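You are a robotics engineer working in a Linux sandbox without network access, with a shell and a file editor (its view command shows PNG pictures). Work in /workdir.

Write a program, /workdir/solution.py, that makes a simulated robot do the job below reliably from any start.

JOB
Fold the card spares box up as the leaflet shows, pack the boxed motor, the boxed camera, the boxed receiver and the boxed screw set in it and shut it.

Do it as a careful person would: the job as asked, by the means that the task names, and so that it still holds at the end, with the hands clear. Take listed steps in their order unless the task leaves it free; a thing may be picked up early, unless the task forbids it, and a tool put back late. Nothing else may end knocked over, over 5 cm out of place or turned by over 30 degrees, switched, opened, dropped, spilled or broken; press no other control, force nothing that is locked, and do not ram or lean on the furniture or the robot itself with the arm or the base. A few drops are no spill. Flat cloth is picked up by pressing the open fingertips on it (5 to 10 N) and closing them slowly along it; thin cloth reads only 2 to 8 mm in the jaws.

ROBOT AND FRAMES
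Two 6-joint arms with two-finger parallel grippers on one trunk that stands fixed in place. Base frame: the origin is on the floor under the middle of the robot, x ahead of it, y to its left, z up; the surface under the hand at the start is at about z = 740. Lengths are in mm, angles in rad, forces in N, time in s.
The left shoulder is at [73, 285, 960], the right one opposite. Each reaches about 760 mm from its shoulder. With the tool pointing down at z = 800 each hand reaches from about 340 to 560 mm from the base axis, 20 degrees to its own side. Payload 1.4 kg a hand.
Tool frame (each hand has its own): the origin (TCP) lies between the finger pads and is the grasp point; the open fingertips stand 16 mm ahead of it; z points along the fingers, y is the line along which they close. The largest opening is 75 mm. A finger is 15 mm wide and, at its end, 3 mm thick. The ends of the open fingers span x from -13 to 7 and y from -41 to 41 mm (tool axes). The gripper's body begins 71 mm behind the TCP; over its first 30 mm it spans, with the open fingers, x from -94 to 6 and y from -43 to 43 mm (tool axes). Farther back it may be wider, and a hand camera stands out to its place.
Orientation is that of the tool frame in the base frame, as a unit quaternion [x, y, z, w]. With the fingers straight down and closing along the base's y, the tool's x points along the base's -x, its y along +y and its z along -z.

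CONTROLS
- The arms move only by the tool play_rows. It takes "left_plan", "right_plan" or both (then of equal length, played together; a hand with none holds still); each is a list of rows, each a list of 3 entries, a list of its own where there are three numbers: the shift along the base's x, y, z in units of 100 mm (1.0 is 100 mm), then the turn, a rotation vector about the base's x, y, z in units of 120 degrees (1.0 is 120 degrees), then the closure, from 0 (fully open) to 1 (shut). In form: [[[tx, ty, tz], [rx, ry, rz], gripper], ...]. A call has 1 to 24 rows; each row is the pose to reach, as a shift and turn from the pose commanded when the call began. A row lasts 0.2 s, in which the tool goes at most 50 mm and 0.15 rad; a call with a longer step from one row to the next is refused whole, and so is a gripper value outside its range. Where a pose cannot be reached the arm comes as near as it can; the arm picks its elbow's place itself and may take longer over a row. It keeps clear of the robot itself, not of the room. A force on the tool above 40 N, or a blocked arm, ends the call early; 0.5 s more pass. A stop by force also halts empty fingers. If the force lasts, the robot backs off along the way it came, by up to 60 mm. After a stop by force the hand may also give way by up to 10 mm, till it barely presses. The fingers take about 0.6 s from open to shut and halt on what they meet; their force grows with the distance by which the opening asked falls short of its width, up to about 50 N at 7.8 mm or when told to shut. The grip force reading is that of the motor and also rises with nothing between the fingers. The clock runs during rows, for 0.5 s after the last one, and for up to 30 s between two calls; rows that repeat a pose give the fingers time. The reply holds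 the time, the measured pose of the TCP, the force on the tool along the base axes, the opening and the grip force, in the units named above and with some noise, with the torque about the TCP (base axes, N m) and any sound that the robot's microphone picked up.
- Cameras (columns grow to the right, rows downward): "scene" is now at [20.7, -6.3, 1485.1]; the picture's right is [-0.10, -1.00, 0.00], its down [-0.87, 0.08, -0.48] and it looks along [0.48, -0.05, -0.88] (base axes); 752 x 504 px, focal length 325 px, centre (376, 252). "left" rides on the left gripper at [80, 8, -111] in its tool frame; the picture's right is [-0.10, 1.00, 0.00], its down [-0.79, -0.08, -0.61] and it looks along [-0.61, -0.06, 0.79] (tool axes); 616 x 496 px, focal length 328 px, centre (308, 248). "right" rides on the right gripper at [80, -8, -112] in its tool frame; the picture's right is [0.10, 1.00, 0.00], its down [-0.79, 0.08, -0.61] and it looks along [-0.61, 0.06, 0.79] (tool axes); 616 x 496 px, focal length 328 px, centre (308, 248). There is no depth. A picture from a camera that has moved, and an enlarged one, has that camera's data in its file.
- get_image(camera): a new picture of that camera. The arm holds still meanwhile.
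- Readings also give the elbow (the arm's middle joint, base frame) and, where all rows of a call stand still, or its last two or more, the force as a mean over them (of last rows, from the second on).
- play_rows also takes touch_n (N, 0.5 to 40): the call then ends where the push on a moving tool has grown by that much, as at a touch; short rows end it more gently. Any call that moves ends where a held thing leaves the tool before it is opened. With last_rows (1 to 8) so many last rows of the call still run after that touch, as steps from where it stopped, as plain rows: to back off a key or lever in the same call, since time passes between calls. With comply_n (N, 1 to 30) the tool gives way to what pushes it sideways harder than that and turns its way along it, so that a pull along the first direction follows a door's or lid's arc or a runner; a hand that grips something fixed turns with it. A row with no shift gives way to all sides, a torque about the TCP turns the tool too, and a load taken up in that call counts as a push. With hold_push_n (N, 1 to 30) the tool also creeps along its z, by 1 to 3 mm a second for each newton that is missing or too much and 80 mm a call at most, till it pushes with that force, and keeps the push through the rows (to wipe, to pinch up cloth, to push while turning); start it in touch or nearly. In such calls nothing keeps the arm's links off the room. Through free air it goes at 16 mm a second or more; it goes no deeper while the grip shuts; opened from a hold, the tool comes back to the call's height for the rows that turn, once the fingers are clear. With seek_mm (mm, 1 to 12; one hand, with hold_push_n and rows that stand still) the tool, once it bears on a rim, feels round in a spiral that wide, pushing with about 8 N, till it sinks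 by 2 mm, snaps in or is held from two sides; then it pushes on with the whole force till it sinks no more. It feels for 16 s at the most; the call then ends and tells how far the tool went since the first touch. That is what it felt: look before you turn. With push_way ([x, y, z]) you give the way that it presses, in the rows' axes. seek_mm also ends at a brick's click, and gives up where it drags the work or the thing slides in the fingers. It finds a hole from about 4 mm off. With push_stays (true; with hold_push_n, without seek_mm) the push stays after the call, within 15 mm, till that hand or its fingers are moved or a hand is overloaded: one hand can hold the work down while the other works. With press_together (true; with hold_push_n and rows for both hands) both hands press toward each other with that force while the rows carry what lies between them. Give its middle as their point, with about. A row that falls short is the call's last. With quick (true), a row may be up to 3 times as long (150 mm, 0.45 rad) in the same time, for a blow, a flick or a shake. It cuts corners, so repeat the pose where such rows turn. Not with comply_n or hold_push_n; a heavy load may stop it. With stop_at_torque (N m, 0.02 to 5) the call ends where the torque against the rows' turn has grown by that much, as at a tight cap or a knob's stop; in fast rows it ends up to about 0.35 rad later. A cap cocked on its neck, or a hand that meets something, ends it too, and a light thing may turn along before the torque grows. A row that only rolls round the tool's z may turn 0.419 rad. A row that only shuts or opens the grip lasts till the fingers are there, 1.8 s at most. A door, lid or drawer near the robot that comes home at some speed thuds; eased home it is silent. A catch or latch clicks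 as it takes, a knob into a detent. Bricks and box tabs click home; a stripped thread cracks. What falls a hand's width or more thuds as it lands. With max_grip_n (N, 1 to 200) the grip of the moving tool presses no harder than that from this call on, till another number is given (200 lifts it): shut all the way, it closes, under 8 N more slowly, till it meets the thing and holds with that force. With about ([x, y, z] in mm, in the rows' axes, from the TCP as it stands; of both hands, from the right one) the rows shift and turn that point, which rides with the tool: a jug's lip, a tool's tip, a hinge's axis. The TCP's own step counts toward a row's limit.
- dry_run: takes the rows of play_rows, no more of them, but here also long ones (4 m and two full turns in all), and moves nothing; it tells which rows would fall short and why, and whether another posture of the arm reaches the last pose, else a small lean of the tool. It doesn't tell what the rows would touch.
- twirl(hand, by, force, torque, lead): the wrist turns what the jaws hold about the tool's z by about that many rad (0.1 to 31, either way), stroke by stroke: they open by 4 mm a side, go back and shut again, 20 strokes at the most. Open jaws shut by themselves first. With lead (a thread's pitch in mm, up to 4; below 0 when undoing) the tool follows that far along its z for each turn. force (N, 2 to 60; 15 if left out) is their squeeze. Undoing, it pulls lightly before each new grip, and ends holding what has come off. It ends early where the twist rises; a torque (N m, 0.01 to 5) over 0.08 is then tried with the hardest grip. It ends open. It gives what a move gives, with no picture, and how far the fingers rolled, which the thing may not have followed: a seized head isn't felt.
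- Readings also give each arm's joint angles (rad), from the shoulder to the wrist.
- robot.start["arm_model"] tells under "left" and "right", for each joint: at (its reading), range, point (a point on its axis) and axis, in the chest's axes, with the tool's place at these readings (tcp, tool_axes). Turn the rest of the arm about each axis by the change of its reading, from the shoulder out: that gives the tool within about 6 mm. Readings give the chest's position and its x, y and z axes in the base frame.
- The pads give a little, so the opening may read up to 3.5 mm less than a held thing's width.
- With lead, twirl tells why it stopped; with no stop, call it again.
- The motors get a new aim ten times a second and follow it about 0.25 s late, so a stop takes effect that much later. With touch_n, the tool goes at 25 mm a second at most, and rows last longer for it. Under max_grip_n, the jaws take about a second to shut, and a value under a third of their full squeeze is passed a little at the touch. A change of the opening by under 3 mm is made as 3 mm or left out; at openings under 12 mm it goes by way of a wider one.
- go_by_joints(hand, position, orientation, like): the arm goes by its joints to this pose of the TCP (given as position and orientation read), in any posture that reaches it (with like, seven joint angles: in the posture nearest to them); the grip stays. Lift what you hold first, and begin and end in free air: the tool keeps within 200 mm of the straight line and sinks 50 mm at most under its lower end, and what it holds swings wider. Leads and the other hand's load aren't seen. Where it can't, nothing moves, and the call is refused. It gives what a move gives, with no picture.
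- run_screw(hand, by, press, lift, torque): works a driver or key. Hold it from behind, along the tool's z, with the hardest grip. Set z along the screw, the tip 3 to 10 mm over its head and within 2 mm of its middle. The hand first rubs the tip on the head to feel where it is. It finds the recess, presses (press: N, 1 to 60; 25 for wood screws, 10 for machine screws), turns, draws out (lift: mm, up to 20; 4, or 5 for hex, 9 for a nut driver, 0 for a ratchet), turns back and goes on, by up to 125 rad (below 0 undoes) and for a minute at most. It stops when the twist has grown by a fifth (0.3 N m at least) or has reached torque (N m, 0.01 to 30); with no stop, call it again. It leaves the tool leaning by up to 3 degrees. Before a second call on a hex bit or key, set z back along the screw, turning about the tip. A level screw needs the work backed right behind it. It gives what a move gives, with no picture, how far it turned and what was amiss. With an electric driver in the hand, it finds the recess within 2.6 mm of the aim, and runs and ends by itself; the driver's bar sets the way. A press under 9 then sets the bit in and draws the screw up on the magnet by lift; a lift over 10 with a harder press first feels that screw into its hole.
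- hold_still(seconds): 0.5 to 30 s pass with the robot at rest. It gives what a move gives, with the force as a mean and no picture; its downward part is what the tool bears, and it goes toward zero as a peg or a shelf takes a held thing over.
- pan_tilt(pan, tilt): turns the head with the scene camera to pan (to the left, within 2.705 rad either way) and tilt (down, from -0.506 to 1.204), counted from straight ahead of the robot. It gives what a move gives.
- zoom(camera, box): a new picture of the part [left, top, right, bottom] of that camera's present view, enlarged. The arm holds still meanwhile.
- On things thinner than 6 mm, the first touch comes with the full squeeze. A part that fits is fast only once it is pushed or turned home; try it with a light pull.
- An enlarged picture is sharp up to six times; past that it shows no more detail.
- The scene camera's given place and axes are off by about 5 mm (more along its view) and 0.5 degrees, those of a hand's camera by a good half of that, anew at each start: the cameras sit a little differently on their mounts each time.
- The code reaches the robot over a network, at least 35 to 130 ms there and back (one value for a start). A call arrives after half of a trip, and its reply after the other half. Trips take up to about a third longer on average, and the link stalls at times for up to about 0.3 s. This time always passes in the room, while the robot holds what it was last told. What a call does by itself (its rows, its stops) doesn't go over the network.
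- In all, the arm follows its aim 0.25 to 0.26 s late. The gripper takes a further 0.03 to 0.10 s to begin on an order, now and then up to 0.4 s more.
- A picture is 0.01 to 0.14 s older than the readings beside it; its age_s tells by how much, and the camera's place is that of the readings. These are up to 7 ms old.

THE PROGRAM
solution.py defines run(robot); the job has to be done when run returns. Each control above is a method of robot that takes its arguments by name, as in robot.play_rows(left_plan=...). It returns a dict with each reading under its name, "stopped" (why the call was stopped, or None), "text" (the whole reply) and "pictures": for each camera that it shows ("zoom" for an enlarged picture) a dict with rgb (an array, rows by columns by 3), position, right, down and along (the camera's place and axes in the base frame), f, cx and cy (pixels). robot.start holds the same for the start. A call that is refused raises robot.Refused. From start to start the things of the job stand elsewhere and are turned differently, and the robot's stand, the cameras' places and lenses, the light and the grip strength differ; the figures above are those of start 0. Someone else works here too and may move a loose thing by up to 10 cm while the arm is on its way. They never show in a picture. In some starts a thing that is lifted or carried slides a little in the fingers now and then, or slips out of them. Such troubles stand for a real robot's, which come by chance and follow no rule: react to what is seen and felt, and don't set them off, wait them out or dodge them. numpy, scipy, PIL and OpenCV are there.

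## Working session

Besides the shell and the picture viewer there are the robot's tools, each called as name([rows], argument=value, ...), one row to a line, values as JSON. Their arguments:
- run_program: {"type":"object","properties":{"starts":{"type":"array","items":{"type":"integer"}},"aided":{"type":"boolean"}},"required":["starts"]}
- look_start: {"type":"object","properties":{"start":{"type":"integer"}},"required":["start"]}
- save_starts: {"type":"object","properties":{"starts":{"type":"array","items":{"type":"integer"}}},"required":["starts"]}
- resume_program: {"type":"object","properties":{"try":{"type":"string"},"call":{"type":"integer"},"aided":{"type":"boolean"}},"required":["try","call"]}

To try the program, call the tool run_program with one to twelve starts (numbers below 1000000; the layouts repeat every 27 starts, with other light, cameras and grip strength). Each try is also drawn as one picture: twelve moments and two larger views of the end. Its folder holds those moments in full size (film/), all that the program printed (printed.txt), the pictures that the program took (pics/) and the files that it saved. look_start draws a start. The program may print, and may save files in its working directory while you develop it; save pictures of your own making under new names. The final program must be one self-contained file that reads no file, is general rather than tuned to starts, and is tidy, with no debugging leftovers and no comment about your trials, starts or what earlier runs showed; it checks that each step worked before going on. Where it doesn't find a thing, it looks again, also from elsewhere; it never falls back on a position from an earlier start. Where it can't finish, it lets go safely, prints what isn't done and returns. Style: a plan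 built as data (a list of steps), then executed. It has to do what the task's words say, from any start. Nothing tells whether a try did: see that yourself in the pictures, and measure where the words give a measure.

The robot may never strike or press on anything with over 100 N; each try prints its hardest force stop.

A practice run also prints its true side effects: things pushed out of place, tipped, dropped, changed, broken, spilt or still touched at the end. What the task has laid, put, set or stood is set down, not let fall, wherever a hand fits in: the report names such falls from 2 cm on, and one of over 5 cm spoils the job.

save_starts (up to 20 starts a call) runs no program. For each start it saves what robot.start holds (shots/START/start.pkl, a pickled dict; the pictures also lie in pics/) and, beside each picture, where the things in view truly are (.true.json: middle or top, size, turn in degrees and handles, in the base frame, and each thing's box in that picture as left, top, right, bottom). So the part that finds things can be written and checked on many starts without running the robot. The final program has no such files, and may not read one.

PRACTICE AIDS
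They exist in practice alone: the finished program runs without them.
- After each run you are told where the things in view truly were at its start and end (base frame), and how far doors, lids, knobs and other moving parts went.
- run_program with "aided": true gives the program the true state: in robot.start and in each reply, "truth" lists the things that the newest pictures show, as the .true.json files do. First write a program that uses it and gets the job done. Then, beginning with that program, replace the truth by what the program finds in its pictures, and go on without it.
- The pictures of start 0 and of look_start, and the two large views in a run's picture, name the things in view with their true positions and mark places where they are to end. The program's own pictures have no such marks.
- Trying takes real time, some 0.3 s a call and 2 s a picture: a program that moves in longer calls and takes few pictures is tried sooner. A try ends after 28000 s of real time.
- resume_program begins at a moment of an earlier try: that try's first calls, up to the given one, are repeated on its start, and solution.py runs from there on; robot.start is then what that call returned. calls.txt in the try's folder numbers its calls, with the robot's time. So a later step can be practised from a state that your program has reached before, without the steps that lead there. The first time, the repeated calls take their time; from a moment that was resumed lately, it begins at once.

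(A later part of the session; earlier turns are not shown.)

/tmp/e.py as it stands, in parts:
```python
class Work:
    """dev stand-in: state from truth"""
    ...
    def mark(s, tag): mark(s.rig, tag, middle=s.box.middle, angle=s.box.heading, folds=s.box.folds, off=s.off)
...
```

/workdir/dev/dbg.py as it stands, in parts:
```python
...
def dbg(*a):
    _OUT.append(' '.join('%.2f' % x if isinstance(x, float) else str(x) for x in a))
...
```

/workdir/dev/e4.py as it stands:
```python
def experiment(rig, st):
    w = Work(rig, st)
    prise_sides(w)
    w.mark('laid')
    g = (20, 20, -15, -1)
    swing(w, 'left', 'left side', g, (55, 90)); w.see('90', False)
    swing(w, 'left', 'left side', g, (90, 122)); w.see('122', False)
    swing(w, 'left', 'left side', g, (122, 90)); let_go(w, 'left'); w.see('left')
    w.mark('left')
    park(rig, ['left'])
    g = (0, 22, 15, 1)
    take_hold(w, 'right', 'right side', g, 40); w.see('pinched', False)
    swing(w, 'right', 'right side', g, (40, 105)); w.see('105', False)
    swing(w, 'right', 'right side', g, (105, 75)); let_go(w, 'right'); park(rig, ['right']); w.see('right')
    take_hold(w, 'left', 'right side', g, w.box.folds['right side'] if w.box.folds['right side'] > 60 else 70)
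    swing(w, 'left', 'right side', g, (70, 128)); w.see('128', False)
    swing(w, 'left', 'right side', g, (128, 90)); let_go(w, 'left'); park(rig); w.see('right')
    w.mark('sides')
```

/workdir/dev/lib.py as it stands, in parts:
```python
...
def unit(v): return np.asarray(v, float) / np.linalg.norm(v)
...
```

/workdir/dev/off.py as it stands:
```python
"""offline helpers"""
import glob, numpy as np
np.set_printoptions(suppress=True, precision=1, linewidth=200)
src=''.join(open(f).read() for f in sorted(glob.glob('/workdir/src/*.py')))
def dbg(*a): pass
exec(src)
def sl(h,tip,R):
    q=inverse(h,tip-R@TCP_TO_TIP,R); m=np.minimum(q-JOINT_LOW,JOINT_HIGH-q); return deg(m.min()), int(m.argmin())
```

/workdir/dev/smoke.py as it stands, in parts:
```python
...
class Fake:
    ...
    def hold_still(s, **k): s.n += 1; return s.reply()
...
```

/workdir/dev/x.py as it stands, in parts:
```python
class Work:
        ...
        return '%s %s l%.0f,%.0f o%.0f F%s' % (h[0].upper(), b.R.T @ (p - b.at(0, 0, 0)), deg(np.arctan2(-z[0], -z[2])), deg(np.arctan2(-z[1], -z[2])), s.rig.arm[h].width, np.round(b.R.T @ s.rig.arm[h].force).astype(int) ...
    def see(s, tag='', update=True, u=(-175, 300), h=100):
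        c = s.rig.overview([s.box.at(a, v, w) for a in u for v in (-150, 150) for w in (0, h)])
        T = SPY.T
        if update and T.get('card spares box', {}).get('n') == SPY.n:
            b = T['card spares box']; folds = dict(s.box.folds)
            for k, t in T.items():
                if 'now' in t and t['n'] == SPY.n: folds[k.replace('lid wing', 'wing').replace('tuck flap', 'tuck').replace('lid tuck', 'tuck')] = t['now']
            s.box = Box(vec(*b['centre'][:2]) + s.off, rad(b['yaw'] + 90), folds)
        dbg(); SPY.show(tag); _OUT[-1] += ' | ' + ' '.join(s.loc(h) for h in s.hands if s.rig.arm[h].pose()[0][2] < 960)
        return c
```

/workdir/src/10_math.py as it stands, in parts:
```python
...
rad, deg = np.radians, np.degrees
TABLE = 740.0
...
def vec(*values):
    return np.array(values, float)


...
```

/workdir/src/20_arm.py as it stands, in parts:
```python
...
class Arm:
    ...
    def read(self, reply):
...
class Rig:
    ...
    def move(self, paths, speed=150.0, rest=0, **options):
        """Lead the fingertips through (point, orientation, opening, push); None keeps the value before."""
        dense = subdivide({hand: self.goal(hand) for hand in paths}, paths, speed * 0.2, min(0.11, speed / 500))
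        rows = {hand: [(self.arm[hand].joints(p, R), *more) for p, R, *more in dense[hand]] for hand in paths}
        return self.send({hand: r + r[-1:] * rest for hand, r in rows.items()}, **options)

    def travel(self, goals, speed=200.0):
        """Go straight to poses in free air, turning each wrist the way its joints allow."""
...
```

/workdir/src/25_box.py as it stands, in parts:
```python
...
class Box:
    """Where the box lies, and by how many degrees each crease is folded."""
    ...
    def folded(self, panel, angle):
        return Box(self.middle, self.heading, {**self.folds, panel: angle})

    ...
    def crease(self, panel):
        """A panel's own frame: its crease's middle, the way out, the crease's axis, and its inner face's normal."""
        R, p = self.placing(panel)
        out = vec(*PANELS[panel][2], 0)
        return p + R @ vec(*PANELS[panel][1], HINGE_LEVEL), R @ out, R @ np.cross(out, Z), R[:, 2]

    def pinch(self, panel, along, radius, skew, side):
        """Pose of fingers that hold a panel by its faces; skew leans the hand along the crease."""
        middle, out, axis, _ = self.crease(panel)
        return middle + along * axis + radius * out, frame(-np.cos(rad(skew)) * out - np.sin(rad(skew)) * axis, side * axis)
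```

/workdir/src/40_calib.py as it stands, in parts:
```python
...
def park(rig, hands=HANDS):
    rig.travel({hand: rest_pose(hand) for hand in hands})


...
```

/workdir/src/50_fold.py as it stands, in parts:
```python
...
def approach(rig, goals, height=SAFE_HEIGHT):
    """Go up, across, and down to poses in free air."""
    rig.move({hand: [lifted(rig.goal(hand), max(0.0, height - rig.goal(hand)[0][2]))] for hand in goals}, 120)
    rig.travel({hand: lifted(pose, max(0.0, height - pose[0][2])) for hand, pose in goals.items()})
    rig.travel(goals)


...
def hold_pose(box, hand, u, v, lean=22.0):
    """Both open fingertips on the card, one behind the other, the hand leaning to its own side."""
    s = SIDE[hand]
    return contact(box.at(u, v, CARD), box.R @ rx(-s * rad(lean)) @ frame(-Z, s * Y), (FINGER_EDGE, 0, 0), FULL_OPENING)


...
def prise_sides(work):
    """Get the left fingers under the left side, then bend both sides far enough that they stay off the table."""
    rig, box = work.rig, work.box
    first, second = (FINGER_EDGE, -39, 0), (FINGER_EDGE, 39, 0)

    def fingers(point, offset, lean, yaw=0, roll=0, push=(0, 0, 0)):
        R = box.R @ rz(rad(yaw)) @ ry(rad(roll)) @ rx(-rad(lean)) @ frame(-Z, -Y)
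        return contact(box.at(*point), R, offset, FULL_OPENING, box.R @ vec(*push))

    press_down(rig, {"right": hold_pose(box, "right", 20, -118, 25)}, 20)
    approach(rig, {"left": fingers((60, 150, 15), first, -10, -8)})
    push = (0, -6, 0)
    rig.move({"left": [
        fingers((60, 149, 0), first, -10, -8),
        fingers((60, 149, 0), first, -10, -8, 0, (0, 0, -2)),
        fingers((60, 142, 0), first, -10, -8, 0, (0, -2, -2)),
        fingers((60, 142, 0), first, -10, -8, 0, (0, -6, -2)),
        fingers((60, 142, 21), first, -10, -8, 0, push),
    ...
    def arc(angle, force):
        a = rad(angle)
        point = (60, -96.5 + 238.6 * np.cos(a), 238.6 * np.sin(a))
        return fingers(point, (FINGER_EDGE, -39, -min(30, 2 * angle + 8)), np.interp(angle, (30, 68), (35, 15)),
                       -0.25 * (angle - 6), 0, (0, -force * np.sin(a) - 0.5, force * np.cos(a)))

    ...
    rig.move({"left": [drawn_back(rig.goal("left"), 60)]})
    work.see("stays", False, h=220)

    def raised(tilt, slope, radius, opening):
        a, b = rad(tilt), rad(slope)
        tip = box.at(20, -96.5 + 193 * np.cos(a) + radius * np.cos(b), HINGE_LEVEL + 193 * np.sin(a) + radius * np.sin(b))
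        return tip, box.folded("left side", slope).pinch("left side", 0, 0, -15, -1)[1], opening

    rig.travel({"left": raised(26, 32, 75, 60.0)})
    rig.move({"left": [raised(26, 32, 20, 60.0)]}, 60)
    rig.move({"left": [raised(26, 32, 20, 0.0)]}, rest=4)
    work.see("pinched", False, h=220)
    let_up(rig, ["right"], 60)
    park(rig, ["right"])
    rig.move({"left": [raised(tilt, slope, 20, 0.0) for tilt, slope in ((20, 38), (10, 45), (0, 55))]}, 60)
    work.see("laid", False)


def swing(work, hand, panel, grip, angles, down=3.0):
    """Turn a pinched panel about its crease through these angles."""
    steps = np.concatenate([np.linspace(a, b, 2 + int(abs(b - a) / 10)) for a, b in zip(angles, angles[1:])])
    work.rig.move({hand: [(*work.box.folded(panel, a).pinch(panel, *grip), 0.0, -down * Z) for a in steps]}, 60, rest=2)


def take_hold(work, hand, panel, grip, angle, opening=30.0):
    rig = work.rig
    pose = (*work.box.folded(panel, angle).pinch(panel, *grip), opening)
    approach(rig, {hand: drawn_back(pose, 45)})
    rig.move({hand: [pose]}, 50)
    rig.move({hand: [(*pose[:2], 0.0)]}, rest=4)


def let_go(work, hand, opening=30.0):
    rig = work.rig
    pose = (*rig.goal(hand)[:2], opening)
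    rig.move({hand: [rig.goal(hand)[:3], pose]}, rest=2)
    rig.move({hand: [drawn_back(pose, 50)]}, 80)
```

resume_program(try="024_start1", call=45, aided=true)

```text
start 1: the program ran to its end; ended at 197 s after 58 calls; force stops 0; side effects: none; picture: runs/025_start1/film.png
truly, at the start (base frame, mm): card spares box middle [364.0, 94.0, 741.0], turned -83.0 degrees; boxed motor middle [292.0, -143.0, 759.0], turned -96.0 degrees; card spares box inside top [366.0, 94.0, 743.0], turned -83.0 degrees; boxed camera middle [289.0, -233.0, 758.0], turned -88.0 degrees; boxed receiver middle [384.0, -148.0, 754.0], turned -96.0 degrees; boxed screw set middle [381.0, -238.0, 755.0], turned -88.0 degrees; card spares box right front ear middle [277.0, -36.0, 741.0], turned to -0.0 degrees (shut 90.0, open 0.0); card spares box front wall middle [266.0, 82.0, 741.0], turned to -0.0 degrees (shut 90.0, open 0.0); card spares box wall top middle [240.0, 79.0, 741.0], turned to -0.0 degrees (shut 90.0, open 0.0); card spares box inner wall middle [215.0, 76.0, 741.0], turned to 0.0 degrees (shut 90.0, open 0.0); card spares box right side middle [378.0, -24.0, 741.0], turned to 0.0 degrees (shut 90.0, open 0.0); card spares box left front ear middle [249.0, 200.0, 741.0], turned to -0.0 degrees (shut 90.0, open 0.0); order tray middle [337.0, -191.0, 745.0], turned -92.0 degrees; card spares box left side middle [350.0, 212.0, 741.0], turned to 0.0 degrees (shut 90.0, open 0.0); card spares box right back ear middle [476.0, -12.0, 741.0], turned to 0.0 degrees (shut 90.0, open 0.0); card spares box back wall middle [463.0, 106.0, 741.0], turned to -0.0 degrees (shut 90.0, open 0.0)
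truly, at the end (base frame, mm): card spares box middle [343.0, 117.0, 741.0], turned -90.0 degrees; boxed motor middle [292.0, -143.0, 759.0], turned -96.0 degrees; card spares box inside top [345.0, 117.0, 743.0], turned -90.0 degrees; boxed camera middle [289.0, -233.0, 758.0], turned -88.0 degrees; boxed receiver middle [384.0, -148.0, 754.0], turned -96.0 degrees; boxed screw set middle [381.0, -238.0, 755.0], turned -88.0 degrees; card spares box left front ear middle [242.0, 237.0, 742.0], turned to -0.0 degrees (shut 90.0, open 0.0); card spares box left side middle [344.0, 236.0, 742.0], turned to 0.9 degrees (shut 90.0, open 0.0); order tray middle [337.0, -191.0, 745.0], turned -92.0 degrees; card spares box left back ear middle [443.0, 236.0, 742.0], turned to 0.7 degrees (shut 90.0, open 0.0); card spares box front wall middle [244.0, 118.0, 742.0], turned to 0.1 degrees (shut 90.0, open 0.0); card spares box wall top middle [218.0, 118.0, 742.0], turned to -0.0 degrees (shut 90.0, open 0.0); card spares box inner wall middle [193.0, 118.0, 742.0], turned to -0.0 degrees (shut 90.0, open 0.0); card spares box back wall middle [443.0, 117.0, 743.0], turned to 2.7 degrees (shut 90.0, open 0.0); landing pad middle [557.0, -363.0, 764.0], its own corners [[566.0, -369.0, 741.0], [483.0, -275.0, 750.0], [546.0, -312.0, 830.0], [661.0, -477.0, 741.0]], 19% lying open; card spares box left lid wing middle [540.0, 226.0, 745.0], turned to 0.0 degrees (shut 90.0, open 0.0)
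truly, parts that move: card spares box right front ear turns from 90 (shut) to 0 (open) degrees: -0 at the start, -0 to 0.1 on the way, 0.1 at the end; card spares box front wall turns from 90 (shut) to 0 (open) degrees: -0 at the start, -0 to 1.9 on the way, 0.1 at the end; card spares box wall top turns from 90 (shut) to 0 (open) degrees: -0 at the start, -0 to -0 on the way, -0 at the end; card spares box inner wall turns from 90 (shut) to 0 (open) degrees: 0 at the start, 0 to 0 on the way, -0 at the end; card spares box right side turns from 90 (shut) to 0 (open) degrees: 0 at the start, 0 to 51.1 on the way, 19 at the end; card spares box left front ear turns from 90 (shut) to 0 (open) degrees: -0 at the start, -0 to 0.2 on the way, -0 at the end; card spares box left side turns from 90 (shut) to 0 (open) degrees: 0 at the start, 0 to 10.7 on the way, 0.9 at the end; card spares box right back ear turns from 90 (shut) to 0 (open) degrees: 0 at the start, 0 to 0.8 on the way, 0.8 at the end
```

```bash
cd /workdir && dev/o; python3 dev/m.py last 4 440 zoom
```

```text
== 025_start1
56 under | box 350,112,749 -94 5  B=1 F=1 L=2 rlw=1 R=5 | L [ 19.2 138.3   5.1] l1,34 o75 F[-4  2  2] R [  15.9 -117.7    2. ] l0,-24 o75 F[ 0 -1 23]
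58 arc | box 347,55,839 -93 65  B=18 F=1 L=11 rbe=1 rlw=8 R=51 | L [ 27.4   4.6 193.8] l3,14 o75 F[-3  5  0] R [  15.3 -119.2    6.2] l0,-24 o75 F[-1 -2 25]
61 stays | box 351,109,765 -94 14  B=5 F=2 L=1 rbe=1 rlw=2 R=14 | L [ 31.9 159.5  95.6] l-1,34 o75 F[ 0 -1 -1] R [  15.6 -117.4    1.8] l0,-24 o75 F[-1  0 22]
65 pinched | box 351,110,764 -94 14  B=5 F=2 L=1 rbe=1 rlw=2 R=14 | L [19.4 93.1 96.4] l-26,58 o0 F[ 1  2 -1] R [  15.8 -117.5    1.7] l0,-24 o75 F[ 0  0 23]
69 laid | box 352,113,741 -94 0  B=4 F=1 lbe=1 L=1 lid=-1 R=19 | L [ 17.6 105.   19.3] l-18,36 o0 F[0 0 1]
MARK laid call 69
71 90 | box 352,113,741 -94 0  B=4 F=1 lbe=1 L=1 lid=-1 R=19 | L [15.5 97.1 17.2] l-14,-1 o0 F[-2  1  1]
73 122 | box 352,113,741 -94 0  B=4 F=1 lbe=1 L=1 lid=-1 R=19 | L [18.  80.7 12.4] l-17,-30 o0 F[-3  3  1]
77 left | box 352,113,741 -94 0  B=4 F=1 lbe=1 L=1 lid=-1 R=19 | L [ 5.8 93.  70.7] l-16,0 o30 F[-1  1 -2]
MARK left call 77
84 pinched | box 349,125,741 -90 0  B=3 lid=-1 rbe=1 rlw=1 R=19 | R [   5.8 -109.6   20.6] l-25,-51 o0 F[-1 -2  2]
86 105 | box 346,124,741 -91 0  B=3 L=1 rbe=1 rlw=1 R=19 | R [ -3.2 -90.9  17.6] l-15,15 o0 F[-1 -6  0]
91 right | box 343,118,741 -90 0  B=3 lbe=1 L=1 | 
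98 128 | box 343,118,741 -90 0  B=3 L=1 rbe=1 rlw=1 R=19 | L [ -9.3 -72.2   7. ] l-17,35 o0 F[1 0 1]
103 right | box 343,117,741 -90 0  B=3 lbe=1 L=1 | 
MARK sides call 103
/workdir/runs/025_start1 14 (1760, 1176)
```

View /workdir/pics/m.png

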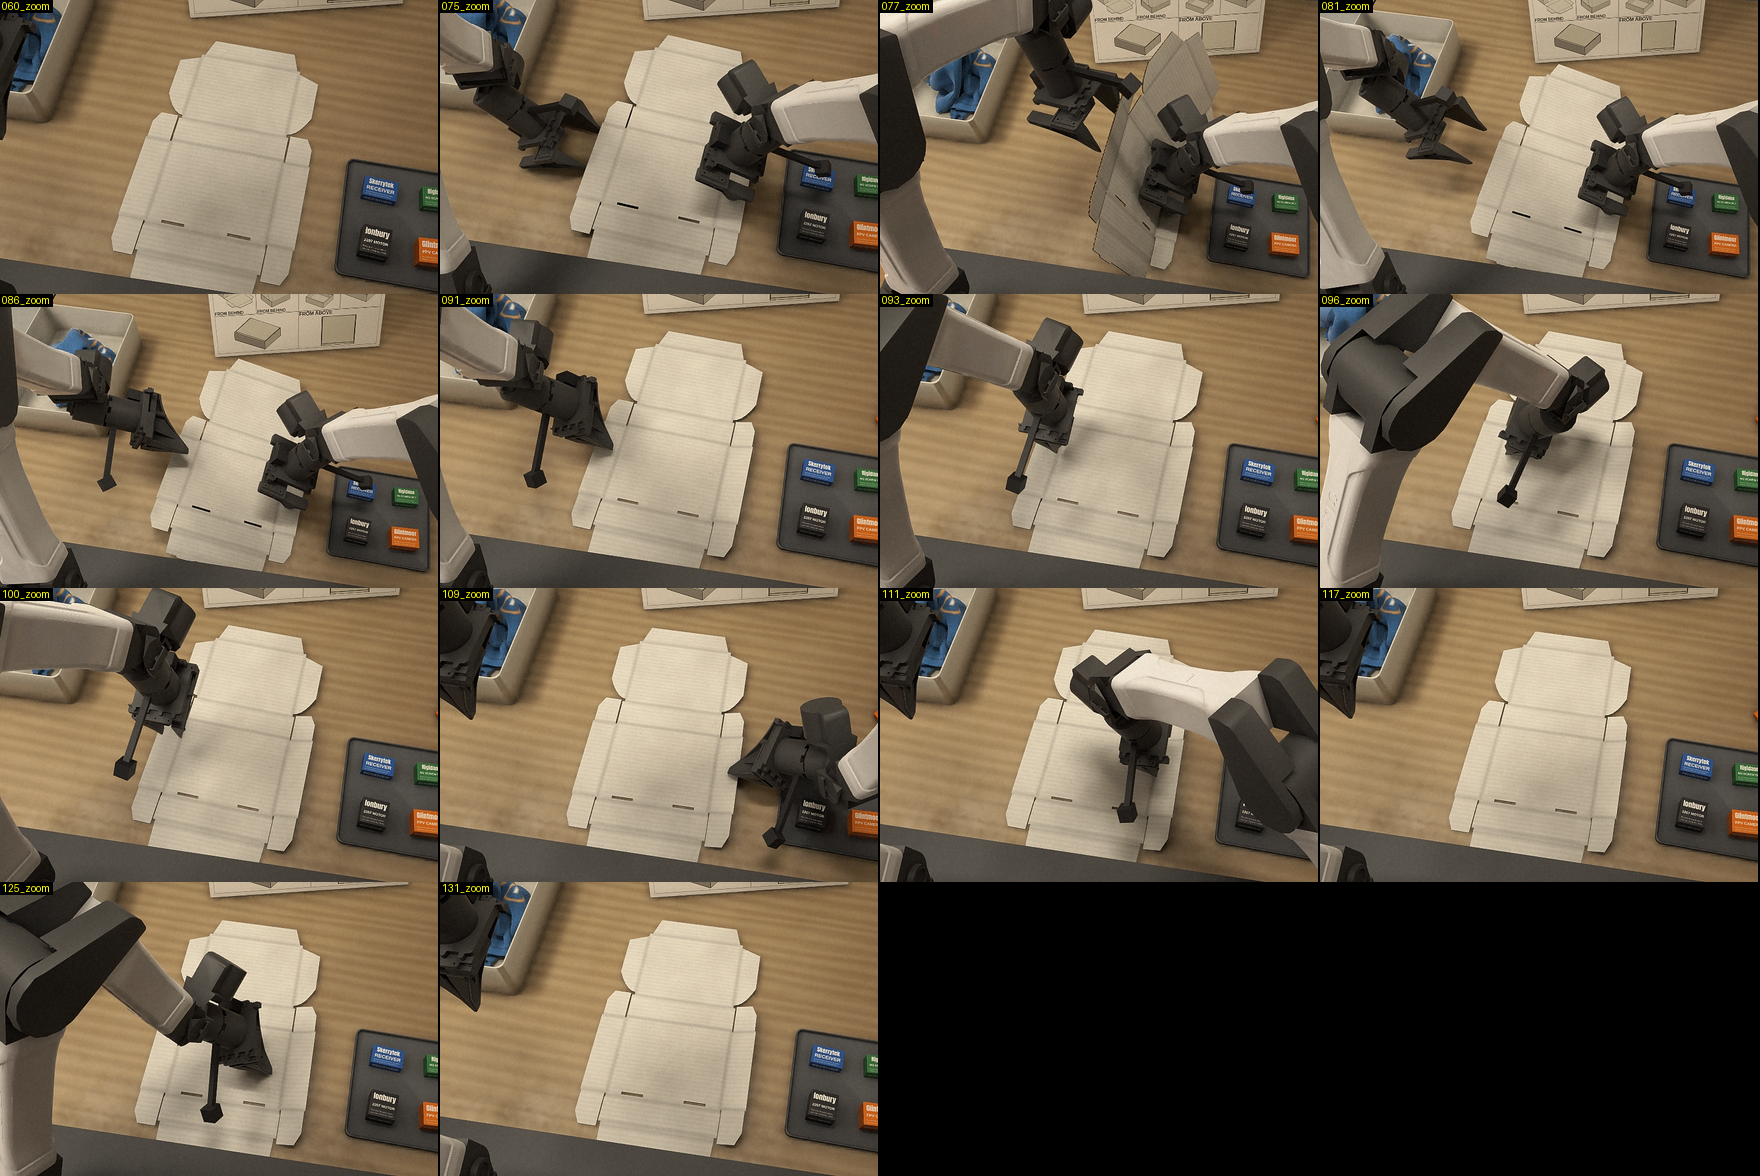

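```bash
cd /workdir
python3 - <<'EOF'
s=open('/workdir/src/50_fold.py').read()
s=s.replace('hold_pose(box, "right", 20, -118, 25)}, 20)','hold_pose(box, "right", 35, -115, 25)}, 24)')
s=s.replace('''    rig.travel({"left": raised(26, 32, 75, 60.0)})
    rig.move({"left": [raised(26, 32, 20, 60.0)]}, 60)
    rig.move({"left": [raised(26, 32, 20, 0.0)]}, rest=4)
''','''    rig.travel({"left": raised(15, 32, 75, 60.0)})
    rig.move({"left": [raised(15, 32, 20, 60.0)]}, 60)
    rig.move({"left": [raised(15, 32, 20, 0.0)]}, rest=4)
''').replace("((20, 38), (10, 45), (0, 55))","((15, 38), (8, 45), (0, 55))")
s=s.replace('def let_go(','''def scoop(work, hand, panel, grip, width, slope=40.0):
    """Pinch a panel that stands only a little off the table: the lower finger goes under, then the upper one shuts."""
    rig, box = work.rig, work.box
    along, _, skew, side = grip
    edge = box.pinch(panel, along, width, skew, side)[0] - 2.5 * Z
    _, out, _, normal = box.folded(panel, slope).crease(panel)
    R = box.folded(panel, slope).pinch(panel, *grip)[1]
    depth = min(width - grip[1], (edge[2] - TABLE - 3) / out[2])
    lower, away = edge - depth * out, unit(out * vec(1, 1, 0))

    def jaws(back, opening):
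        return lower + back * away + opening / 2 * normal, R, opening

    approach(rig, {hand: jaws(depth + 14, 34.0)})
    rig.move({hand: [jaws(0, 34.0), jaws(0, 11.0)]}, 25, rest=3)
    grip = (along, width - depth, skew, side)
    rig.move({hand: [(*box.folded(panel, slope).pinch(panel, *grip), 0.0)]}, 20, rest=3)
    return grip


def let_go(''')
open('/workdir/src/50_fold.py','w').write(s)
s=open('/workdir/dev/e4.py').read()
s=s.replace("    take_hold(w, 'right', 'right side', g, 40); w.see('pinched', False)","    w.see('R'); g2 = scoop(w, 'right', 'right side', (0, 22, 5, 1), 45.6); dbg(g2); w.see('pinched', False)")
s=s.replace("swing(w, 'right', 'right side', g,","swing(w, 'right', 'right side', g2,")
open('/workdir/dev/e4.py','w').write(s)
s=open('/workdir/dev/x.py').read()
s=s.replace("u=(-175, 300), h=100","u=(-170, 130), h=60").replace("for v in (-150, 150)","for v in (-125, 125)")
open('/workdir/dev/x.py','w').write(s)
EOF
dev/go dev/e4.py 024 slid
```

```text
smoke ok 104 calls 431 rowsresume 024_start1 45
```

resume_program(try="024_start1", call=45, aided=true)

```text
start 1: the program ran to its end; ended at 198 s after 59 calls; force stops 0; side effects: none; picture: runs/026_start1/film.png
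truly, at the start (base frame, mm): card spares box middle [364.0, 94.0, 741.0], turned -83.0 degrees; boxed motor middle [292.0, -143.0, 759.0], turned -96.0 degrees; card spares box inside top [366.0, 94.0, 743.0], turned -83.0 degrees; boxed camera middle [289.0, -233.0, 758.0], turned -88.0 degrees; boxed receiver middle [384.0, -148.0, 754.0], turned -96.0 degrees; boxed screw set middle [381.0, -238.0, 755.0], turned -88.0 degrees; card spares box right front ear middle [277.0, -36.0, 741.0], turned to -0.0 degrees (shut 90.0, open 0.0); card spares box front wall middle [266.0, 82.0, 741.0], turned to -0.0 degrees (shut 90.0, open 0.0); card spares box wall top middle [240.0, 79.0, 741.0], turned to -0.0 degrees (shut 90.0, open 0.0); card spares box inner wall middle [215.0, 76.0, 741.0], turned to 0.0 degrees (shut 90.0, open 0.0); card spares box right side middle [378.0, -24.0, 741.0], turned to 0.0 degrees (shut 90.0, open 0.0); card spares box left front ear middle [249.0, 200.0, 741.0], turned to -0.0 degrees (shut 90.0, open 0.0); order tray middle [337.0, -191.0, 745.0], turned -92.0 degrees; card spares box left side middle [350.0, 212.0, 741.0], turned to 0.0 degrees (shut 90.0, open 0.0); card spares box right back ear middle [476.0, -12.0, 741.0], turned to 0.0 degrees (shut 90.0, open 0.0); card spares box back wall middle [463.0, 106.0, 741.0], turned to -0.0 degrees (shut 90.0, open 0.0)
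truly, at the end (base frame, mm): card spares box middle [355.0, 112.0, 741.0], turned -97.0 degrees; boxed motor middle [292.0, -143.0, 759.0], turned -96.0 degrees; card spares box inside top [357.0, 112.0, 743.0], turned -97.0 degrees; boxed camera middle [289.0, -233.0, 758.0], turned -88.0 degrees; boxed receiver middle [384.0, -148.0, 754.0], turned -96.0 degrees; boxed screw set middle [381.0, -238.0, 755.0], turned -88.0 degrees; card spares box left front ear middle [267.0, 231.0, 761.0], turned to 0.0 degrees (shut 90.0, open 0.0); card spares box left side middle [368.0, 219.0, 762.0], turned to 62.1 degrees (shut 90.0, open 0.0); order tray middle [337.0, -191.0, 745.0], turned -92.0 degrees; card spares box front wall middle [257.0, 124.0, 742.0], turned to 0.4 degrees (shut 90.0, open 0.0); card spares box wall top middle [231.0, 127.0, 742.0], turned to -0.0 degrees (shut 90.0, open 0.0); card spares box inner wall middle [206.0, 131.0, 742.0], turned to -0.0 degrees (shut 90.0, open 0.0); card spares box left back ear middle [466.0, 207.0, 761.0], turned to -1.4 degrees (shut 90.0, open 0.0); landing pad middle [557.0, -363.0, 764.0], its own corners [[566.0, -369.0, 741.0], [483.0, -275.0, 750.0], [546.0, -312.0, 830.0], [661.0, -477.0, 741.0]], 19% lying open; card spares box back wall middle [454.0, 100.0, 743.0], turned to 2.8 degrees (shut 90.0, open 0.0); card spares box right front ear middle [242.0, 20.0, 762.0], turned to -0.1 degrees (shut 90.0, open 0.0)
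truly, parts that move: card spares box right front ear turns from 90 (shut) to 0 (open) degrees: -0 at the start, -0.7 to -0 on the way, -0.1 at the end; card spares box front wall turns from 90 (shut) to 0 (open) degrees: -0 at the start, -0 to 7.2 on the way, 0.4 at the end; card spares box wall top turns from 90 (shut) to 0 (open) degrees: -0 at the start, -0 to -0 on the way, -0 at the end; card spares box inner wall turns from 90 (shut) to 0 (open) degrees: 0 at the start, 0 to 0 on the way, -0 at the end; card spares box right side turns from 90 (shut) to 0 (open) degrees: 0 at the start, 0 to 128.1 on the way, 66.6 at the end; card spares box left front ear turns from 90 (shut) to 0 (open) degrees: -0 at the start, -0 to -0 on the way, 0 at the end; card spares box left side turns from 90 (shut) to 0 (open) degrees: 0 at the start, 0 to 120.4 on the way, 62.1 at the end; card spares box right back ear turns from 90 (shut) to 0 (open) degrees: 0 at the start, -3.5 to 0.4 on the way, -1.5 at the end
```

```bash
cd /workdir && dev/o
```

```text
== 026_start1
56 under | box 350,112,749 -93 5  B=1 F=1 L=2 rlw=1 R=5 | L [ 19.3 138.4   5.1] l1,34 o75 F[-4  1  1] R [  29.5 -115.5   -0.3] l0,-23 o75 F[ 0  1 26]
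58 arc | box 347,58,837 -93 63  B=19 F=7 L=14 rbe=-1 rfe=-1 rlw=10 R=52 | L [ 28.4   8.4 192.9] l3,14 o75 F[-3  6  2] R [  28.  -117.3    1.6] l1,-23 o75 F[ 1  0 27]
61 stays | box 350,109,766 -93 15  B=5 F=3 L=1 rlw=2 R=15 | L [ 32.3 159.5  95.9] l-1,35 o75 F[ 0 -1  0] R [  29.  -115.6   -0.6] l1,-24 o75 F[-2 -1 27]
65 pinched | box 350,109,767 -93 15  B=5 F=3 L=16 rlw=2 R=15 | L [ 20.2 105.9  62.9] l-27,58 o2 F[0 2 1] R [  29.2 -115.9   -0.6] l0,-23 o75 F[ 0  0 28]
69 laid | box 348,106,744 -94 2  B=5 F=1 L=51 R=19 | L [ 19.7 101.9  22.7] l-18,37 o2 F[ 3  1 -1]
MARK laid call 69
71 90 | box 348,105,742 -94 0  B=3 F=1 lbe=-2 L=88 lid=-1 R=19 | L [20.5 90.1 20.8] l-15,2 o2 F[-2  1  2]
73 122 | box 348,105,741 -94 0  B=3 F=1 lbe=-3 L=120 lid=-1 R=19 | L [20.3 79.8 18.7] l-18,-31 o2 F[-3  2  4]
77 left | box 348,105,741 -93 0  B=3 F=1 lbe=-2 L=63 lid=-1 R=20 | L [ 12.6 101.8  70.7] l-16,1 o30 F[-1  1 -1]
MARK left call 77
79 R | box 348,105,741 -93 0  B=3 F=1 lbe=-2 L=63 | 
(0, np.float64(28.142300735180253), 5, 1)
85 pinched | box 348,109,742 -94 0  B=3 F=1 lid=-1 rlw=1 R=39 | R [  -1.9 -116.8   22.2] l-7,-51 o2 F[ 0  0 -3]
87 105 | box 351,113,741 -94 0  B=3 L=62 lid=-1 rbe=-2 rlw=1 R=103 | R [  0.1 -81.9  32.4] l-5,13 o2 F[-2 -4  3]
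92 right | box 348,112,741 -94 0  B=3 lbe=-1 L=62 | 
99 128 | box 355,112,741 -95 0  B=3 L=62 rbe=-4 rlw=1 R=128 | L [  2.9 -81.2  22. ] l-20,38 o2 F[-1  2  7]
104 right | box 355,112,741 -97 0  B=3 lbe=-1 L=62 | 
MARK sides call 104
```

```bash
cd /workdir
cat > dev/e4.py <<'EOF'
def experiment(rig, st):
    w = Work(rig, st); w.hands = ['left']
    def trial(panel, g, angles, wait=0):
        a = w.box.folds[panel]
        take_hold(w, 'left', panel, g, a)
        swing(w, 'left', panel, g, [a] + angles)
        if wait: rig.robot.hold_still(seconds=wait)
        w.see('top', False)
        swing(w, 'left', panel, g, [angles[-1], 0.5 * (a + angles[-1]) - 5]); let_go(w, 'left', 40.); w.see('%s %s wait %s' % (panel, angles, wait))
    g = (0, 22, -15, -1)
    trial('left side', g, [120])
    trial('left side', g, [120], 20)
    trial('left side', g, [120, 95, 120, 95, 120, 95, 120])
    g = (0, 22, 15, 1)
    trial('right side', g, [150])
    trial('right side', g, [150, 70, 150])
    park(rig); w.see('end'); w.mark('sides')
EOF
dev/go dev/e4.py 026 sides
```

```text
LIMIT call 142 left [ 36.  47.  67.  87. 107.  36.] [352. 114. 886.]
LIMIT call 143 left [ 64.  92.  22.  87. 136.  73.] [334. -56. 704.]
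LIMIT call 144 left [ 64.  99.  22.  87. 137.  72.] [323. -23. 656.]
LIMIT call 145 left [ 61. 101.  22.  87. 139.  70.] [342.   1. 651.]
LIMIT call 146 left [ 61. 101.  22.  87. 139.  71.] [341.   1. 650.]
LIMIT call 154 left [ 53.  53.  52.  87. 113.  46.] [335.   0. 887.]
LIMIT call 155 left [ 64.  92.  22.  87. 136.  73.] [334. -56. 704.]
LIMIT call 156 left [ 64.  99.  22.  87. 137.  72.] [323. -23. 655.]
LIMIT call 157 left [ 61. 101.  22.  87. 139.  70.] [341.   1. 651.]
LIMIT call 158 left [ 61. 101.  22.  87. 139.  71.] [340.   1. 650.]
smoke ok 168 calls 509 rowsresume 026_start1 104
```

resume_program(try="026_start1", call=104, aided=true)

```text
start 1: the program ran to its end; ended at 335 s after 62 calls; force stops 0; side effects: none; picture: runs/027_start1/film.png
truly, at the start (base frame, mm): card spares box middle [364.0, 94.0, 741.0], turned -83.0 degrees; boxed motor middle [292.0, -143.0, 759.0], turned -96.0 degrees; card spares box inside top [366.0, 94.0, 743.0], turned -83.0 degrees; boxed camera middle [289.0, -233.0, 758.0], turned -88.0 degrees; boxed receiver middle [384.0, -148.0, 754.0], turned -96.0 degrees; boxed screw set middle [381.0, -238.0, 755.0], turned -88.0 degrees; card spares box right front ear middle [277.0, -36.0, 741.0], turned to -0.0 degrees (shut 90.0, open 0.0); card spares box front wall middle [266.0, 82.0, 741.0], turned to -0.0 degrees (shut 90.0, open 0.0); card spares box wall top middle [240.0, 79.0, 741.0], turned to -0.0 degrees (shut 90.0, open 0.0); card spares box inner wall middle [215.0, 76.0, 741.0], turned to 0.0 degrees (shut 90.0, open 0.0); card spares box right side middle [378.0, -24.0, 741.0], turned to 0.0 degrees (shut 90.0, open 0.0); card spares box left front ear middle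 [249.0, 200.0, 741.0], turned to -0.0 degrees (shut 90.0, open 0.0); order tray middle [337.0, -191.0, 745.0], turned -92.0 degrees; card spares box left side middle [350.0, 212.0, 741.0], turned to 0.0 degrees (shut 90.0, open 0.0); card spares box right back ear middle [476.0, -12.0, 741.0], turned to 0.0 degrees (shut 90.0, open 0.0); card spares box back wall middle [463.0, 106.0, 741.0], turned to -0.0 degrees (shut 90.0, open 0.0)
truly, at the end (base frame, mm): card spares box middle [357.0, 103.0, 741.0], turned -101.0 degrees; boxed motor middle [292.0, -143.0, 759.0], turned -96.0 degrees; card spares box inside top [359.0, 102.0, 743.0], turned -101.0 degrees; boxed camera middle [289.0, -233.0, 758.0], turned -88.0 degrees; boxed receiver middle [384.0, -148.0, 754.0], turned -96.0 degrees; boxed screw set middle [381.0, -238.0, 755.0], turned -88.0 degrees; card spares box left front ear middle [278.0, 225.0, 763.0], turned to 0.0 degrees (shut 90.0, open 0.0); card spares box left side middle [377.0, 205.0, 763.0], turned to 69.0 degrees (shut 90.0, open 0.0); order tray middle [337.0, -191.0, 745.0], turned -92.0 degrees; card spares box wall top middle [235.0, 127.0, 742.0], turned to 0.0 degrees (shut 90.0, open 0.0); card spares box inner wall middle [210.0, 132.0, 742.0], turned to -0.0 degrees (shut 90.0, open 0.0); card spares box front wall middle [260.0, 122.0, 742.0], turned to 0.1 degrees (shut 90.0, open 0.0); card spares box left back ear middle [474.0, 187.0, 762.0], turned to -1.4 degrees (shut 90.0, open 0.0); landing pad middle [557.0, -363.0, 764.0], its own corners [[566.0, -369.0, 741.0], [483.0, -275.0, 750.0], [546.0, -312.0, 830.0], [661.0, -477.0, 741.0]], 19% lying open; card spares box right front ear middle [238.0, 21.0, 763.0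], turned to -8.6 degrees (shut 90.0, open 0.0); card spares box back wall middle [455.0, 84.0, 743.0], turned to 3.2 degrees (shut 90.0, open 0.0)
truly, parts that move: card spares box right front ear turns from 90 (shut) to 0 (open) degrees: -0 at the start, -20 to -0 on the way, -8.6 at the end; card spares box front wall turns from 90 (shut) to 0 (open) degrees: -0 at the start, -0 to 7.2 on the way, 0.1 at the end; card spares box wall top turns from 90 (shut) to 0 (open) degrees: -0 at the start, -0 to -0 on the way, 0 at the end; card spares box inner wall turns from 90 (shut) to 0 (open) degrees: 0 at the start, 0 to 0 on the way, -0 at the end; card spares box right side turns from 90 (shut) to 0 (open) degrees: 0 at the start, 0 to 146.8 on the way, 83.6 at the end; card spares box left front ear turns from 90 (shut) to 0 (open) degrees: -0 at the start, -0 to -0 on the way, 0 at the end; card spares box left side turns from 90 (shut) to 0 (open) degrees: 0 at the start, 0 to 120.4 on the way, 69 at the end; card spares box right back ear turns from 90 (shut) to 0 (open) degrees: 0 at the start, -20.2 to 0.4 on the way, -8.7 at the end
```

```bash
cd /workdir && dev/o
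```

```text
== 027_start1
111 top | box 354,105,742 -98 0  B=3 lbe=-3 L=118 R=66 | L [ 1.3 79.5 19.9] l-17,-28 o2 F[-2  2  3]
115 left side [120] wait 0 | box 352,110,741 -98 0  B=2 lbe=-2 L=65 R=66 | L [ -8.2 101.9  72.1] l-16,4 o40 F[-1 -1 -2]
123 top | box 351,102,741 -99 0  B=3 lbe=-3 L=119 R=66 | L [ 0.8 78.7 20.2] l-17,-28 o2 F[-1  2  3]
127 left side [120] wait 20 | box 348,109,741 -99 0  B=2 lbe=-2 L=69 R=66 | L [-5.8 99.2 73. ] l-16,3 o40 F[ 0  0 -2]
136 top | box 347,105,741 -100 0  B=2 lbe=-2 L=119 rbe=-1 R=66 | L [ 2.4 81.6 20.9] l-17,-29 o2 F[-1  1  5]
140 left side [120, 95, 120, 95, 120, 95, 120] wait 0 | box 346,108,741 -99 0  B=2 lbe=-2 L=70 R=66 | L [-6.7 96.4 72.3] l-16,1 o40 F[-1  1 -1]
147 top | box 350,108,741 -100 0  B=2 lbe=-1 L=69 rbe=-16 rfe=-16 R=146 | L [  1.1 -77.1  15.5] l-28,60 o3 F[ 0  1 10]
151 right side [150] wait 0 | box 351,105,741 -100 0  B=3 lbe=-1 L=69 rbe=-7 rfe=-7 R=78 | L [-15.4 -81.9  70.3] l-16,13 o40 F[ 3 -3  0]
160 top | box 356,105,741 -101 0  B=3 lbe=-1 L=69 rbe=-20 rfe=-20 R=147 | L [  0.8 -76.8  14.5] l-29,60 o3 F[1 1 9]
164 right side [150, 70, 150] wait 0 | box 357,103,741 -101 0  B=3 lbe=-1 L=69 rbe=-9 rfe=-9 R=84 | L [-15.9 -74.4  67.7] l-16,19 o40 F[ 3 -2  0]
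166 end | box 357,103,741 -101 0  B=3 lbe=-1 L=69 rfe=-9 | 
MARK sides call 166
```

```bash
cd /workdir
cat > /tmp/f1.py <<'EOF'
exec(open('/workdir/dev/off.py').read())
for x,y in ((345,100),(345,236),(400,100),(400,236)):
  b=Box((x,y),rad(-30))
  for panel,h,rng,side,bb in (('left side','left',(32,148),-1,b),('right side','left',(40,148),1,b),('left wing','left',(25,155),-1,b.folded('back wall',45)),('right wing','left',(25,155),1,b.folded('back wall',45)),('left wing','left',(25,155),-1,b.folded('back wall',20)),('right wing','left',(25,155),1,b.folded('back wall',20))):
    res=[]
    for skew in (-30,-15,0,15,30):
        s=min(sl(h,*bb.folded(panel,t).pinch(panel,0,22,skew,side)) for t in np.linspace(*rng,12))
        res.append('%3.0f/%d'%s)
    print(x,y,panel,bb.folds['back wall'],' '.join(res))
EOF
python3 /tmp/f1.py
```

```text
345 100 left side 0.0  26/4  23/3  -2/3 -30/3 -37/3
345 100 right side 0.0 -34/3 -28/3  -9/3  18/3  32/4
345 100 left wing 45 -16/3   4/4 -17/3 -22/3 -26/3
345 100 right wing 45 -29/3 -28/3 -28/3 -33/3 -30/3
345 100 left wing 20  12/4 -10/2 -17/3 -28/3 -35/3
345 100 right wing 20 -37/3 -32/3 -25/3 -10/2   4/2
345 236 left side 0.0  12/3  -6/3 -31/3 -36/3 -40/3
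345 236 right side 0.0 -11/3   7/3  26/3  32/4  21/2
345 236 left wing 45 -86/3 -53/3 -41/3 -36/3 -34/3
345 236 right wing 45 -24/3  -5/3  15/3   4/4 -29/3
345 236 left wing 20 -10/2 -27/3 -33/3 -36/3 -39/3
345 236 right wing 20 -33/3 -25/3 -13/3  15/4  14/4
400 100 left side 0.0  26/4   9/3 -22/3 -31/3 -38/3
400 100 right side 0.0 -34/3 -26/3 -17/3  21/3  32/4
400 100 left wing 45  -1/3 -10/2 -18/3 -23/3 -26/3
400 100 right wing 45 -26/3 -23/3 -19/3 -10/2  -1/3
400 100 left wing 20  -1/2 -10/2 -18/3 -29/3 -35/3
400 100 right wing 20 -35/3 -29/3 -19/3 -10/2 -10/2
400 236 left side 0.0   1/3 -25/3 -31/3 -36/3 -40/3
400 236 right side 0.0 -35/3  -9/3  14/3  31/4  25/4
400 236 left wing 45 -80/3 -52/3 -39/3 -35/3 -34/3
400 236 right wing 45 -24/3 -19/3  -5/3   4/4 -17/3
400 236 left wing 20 -10/2 -26/3 -32/3 -36/3 -40/3
400 236 right wing 20 -33/3 -26/3 -13/3  -1/2  14/4
```

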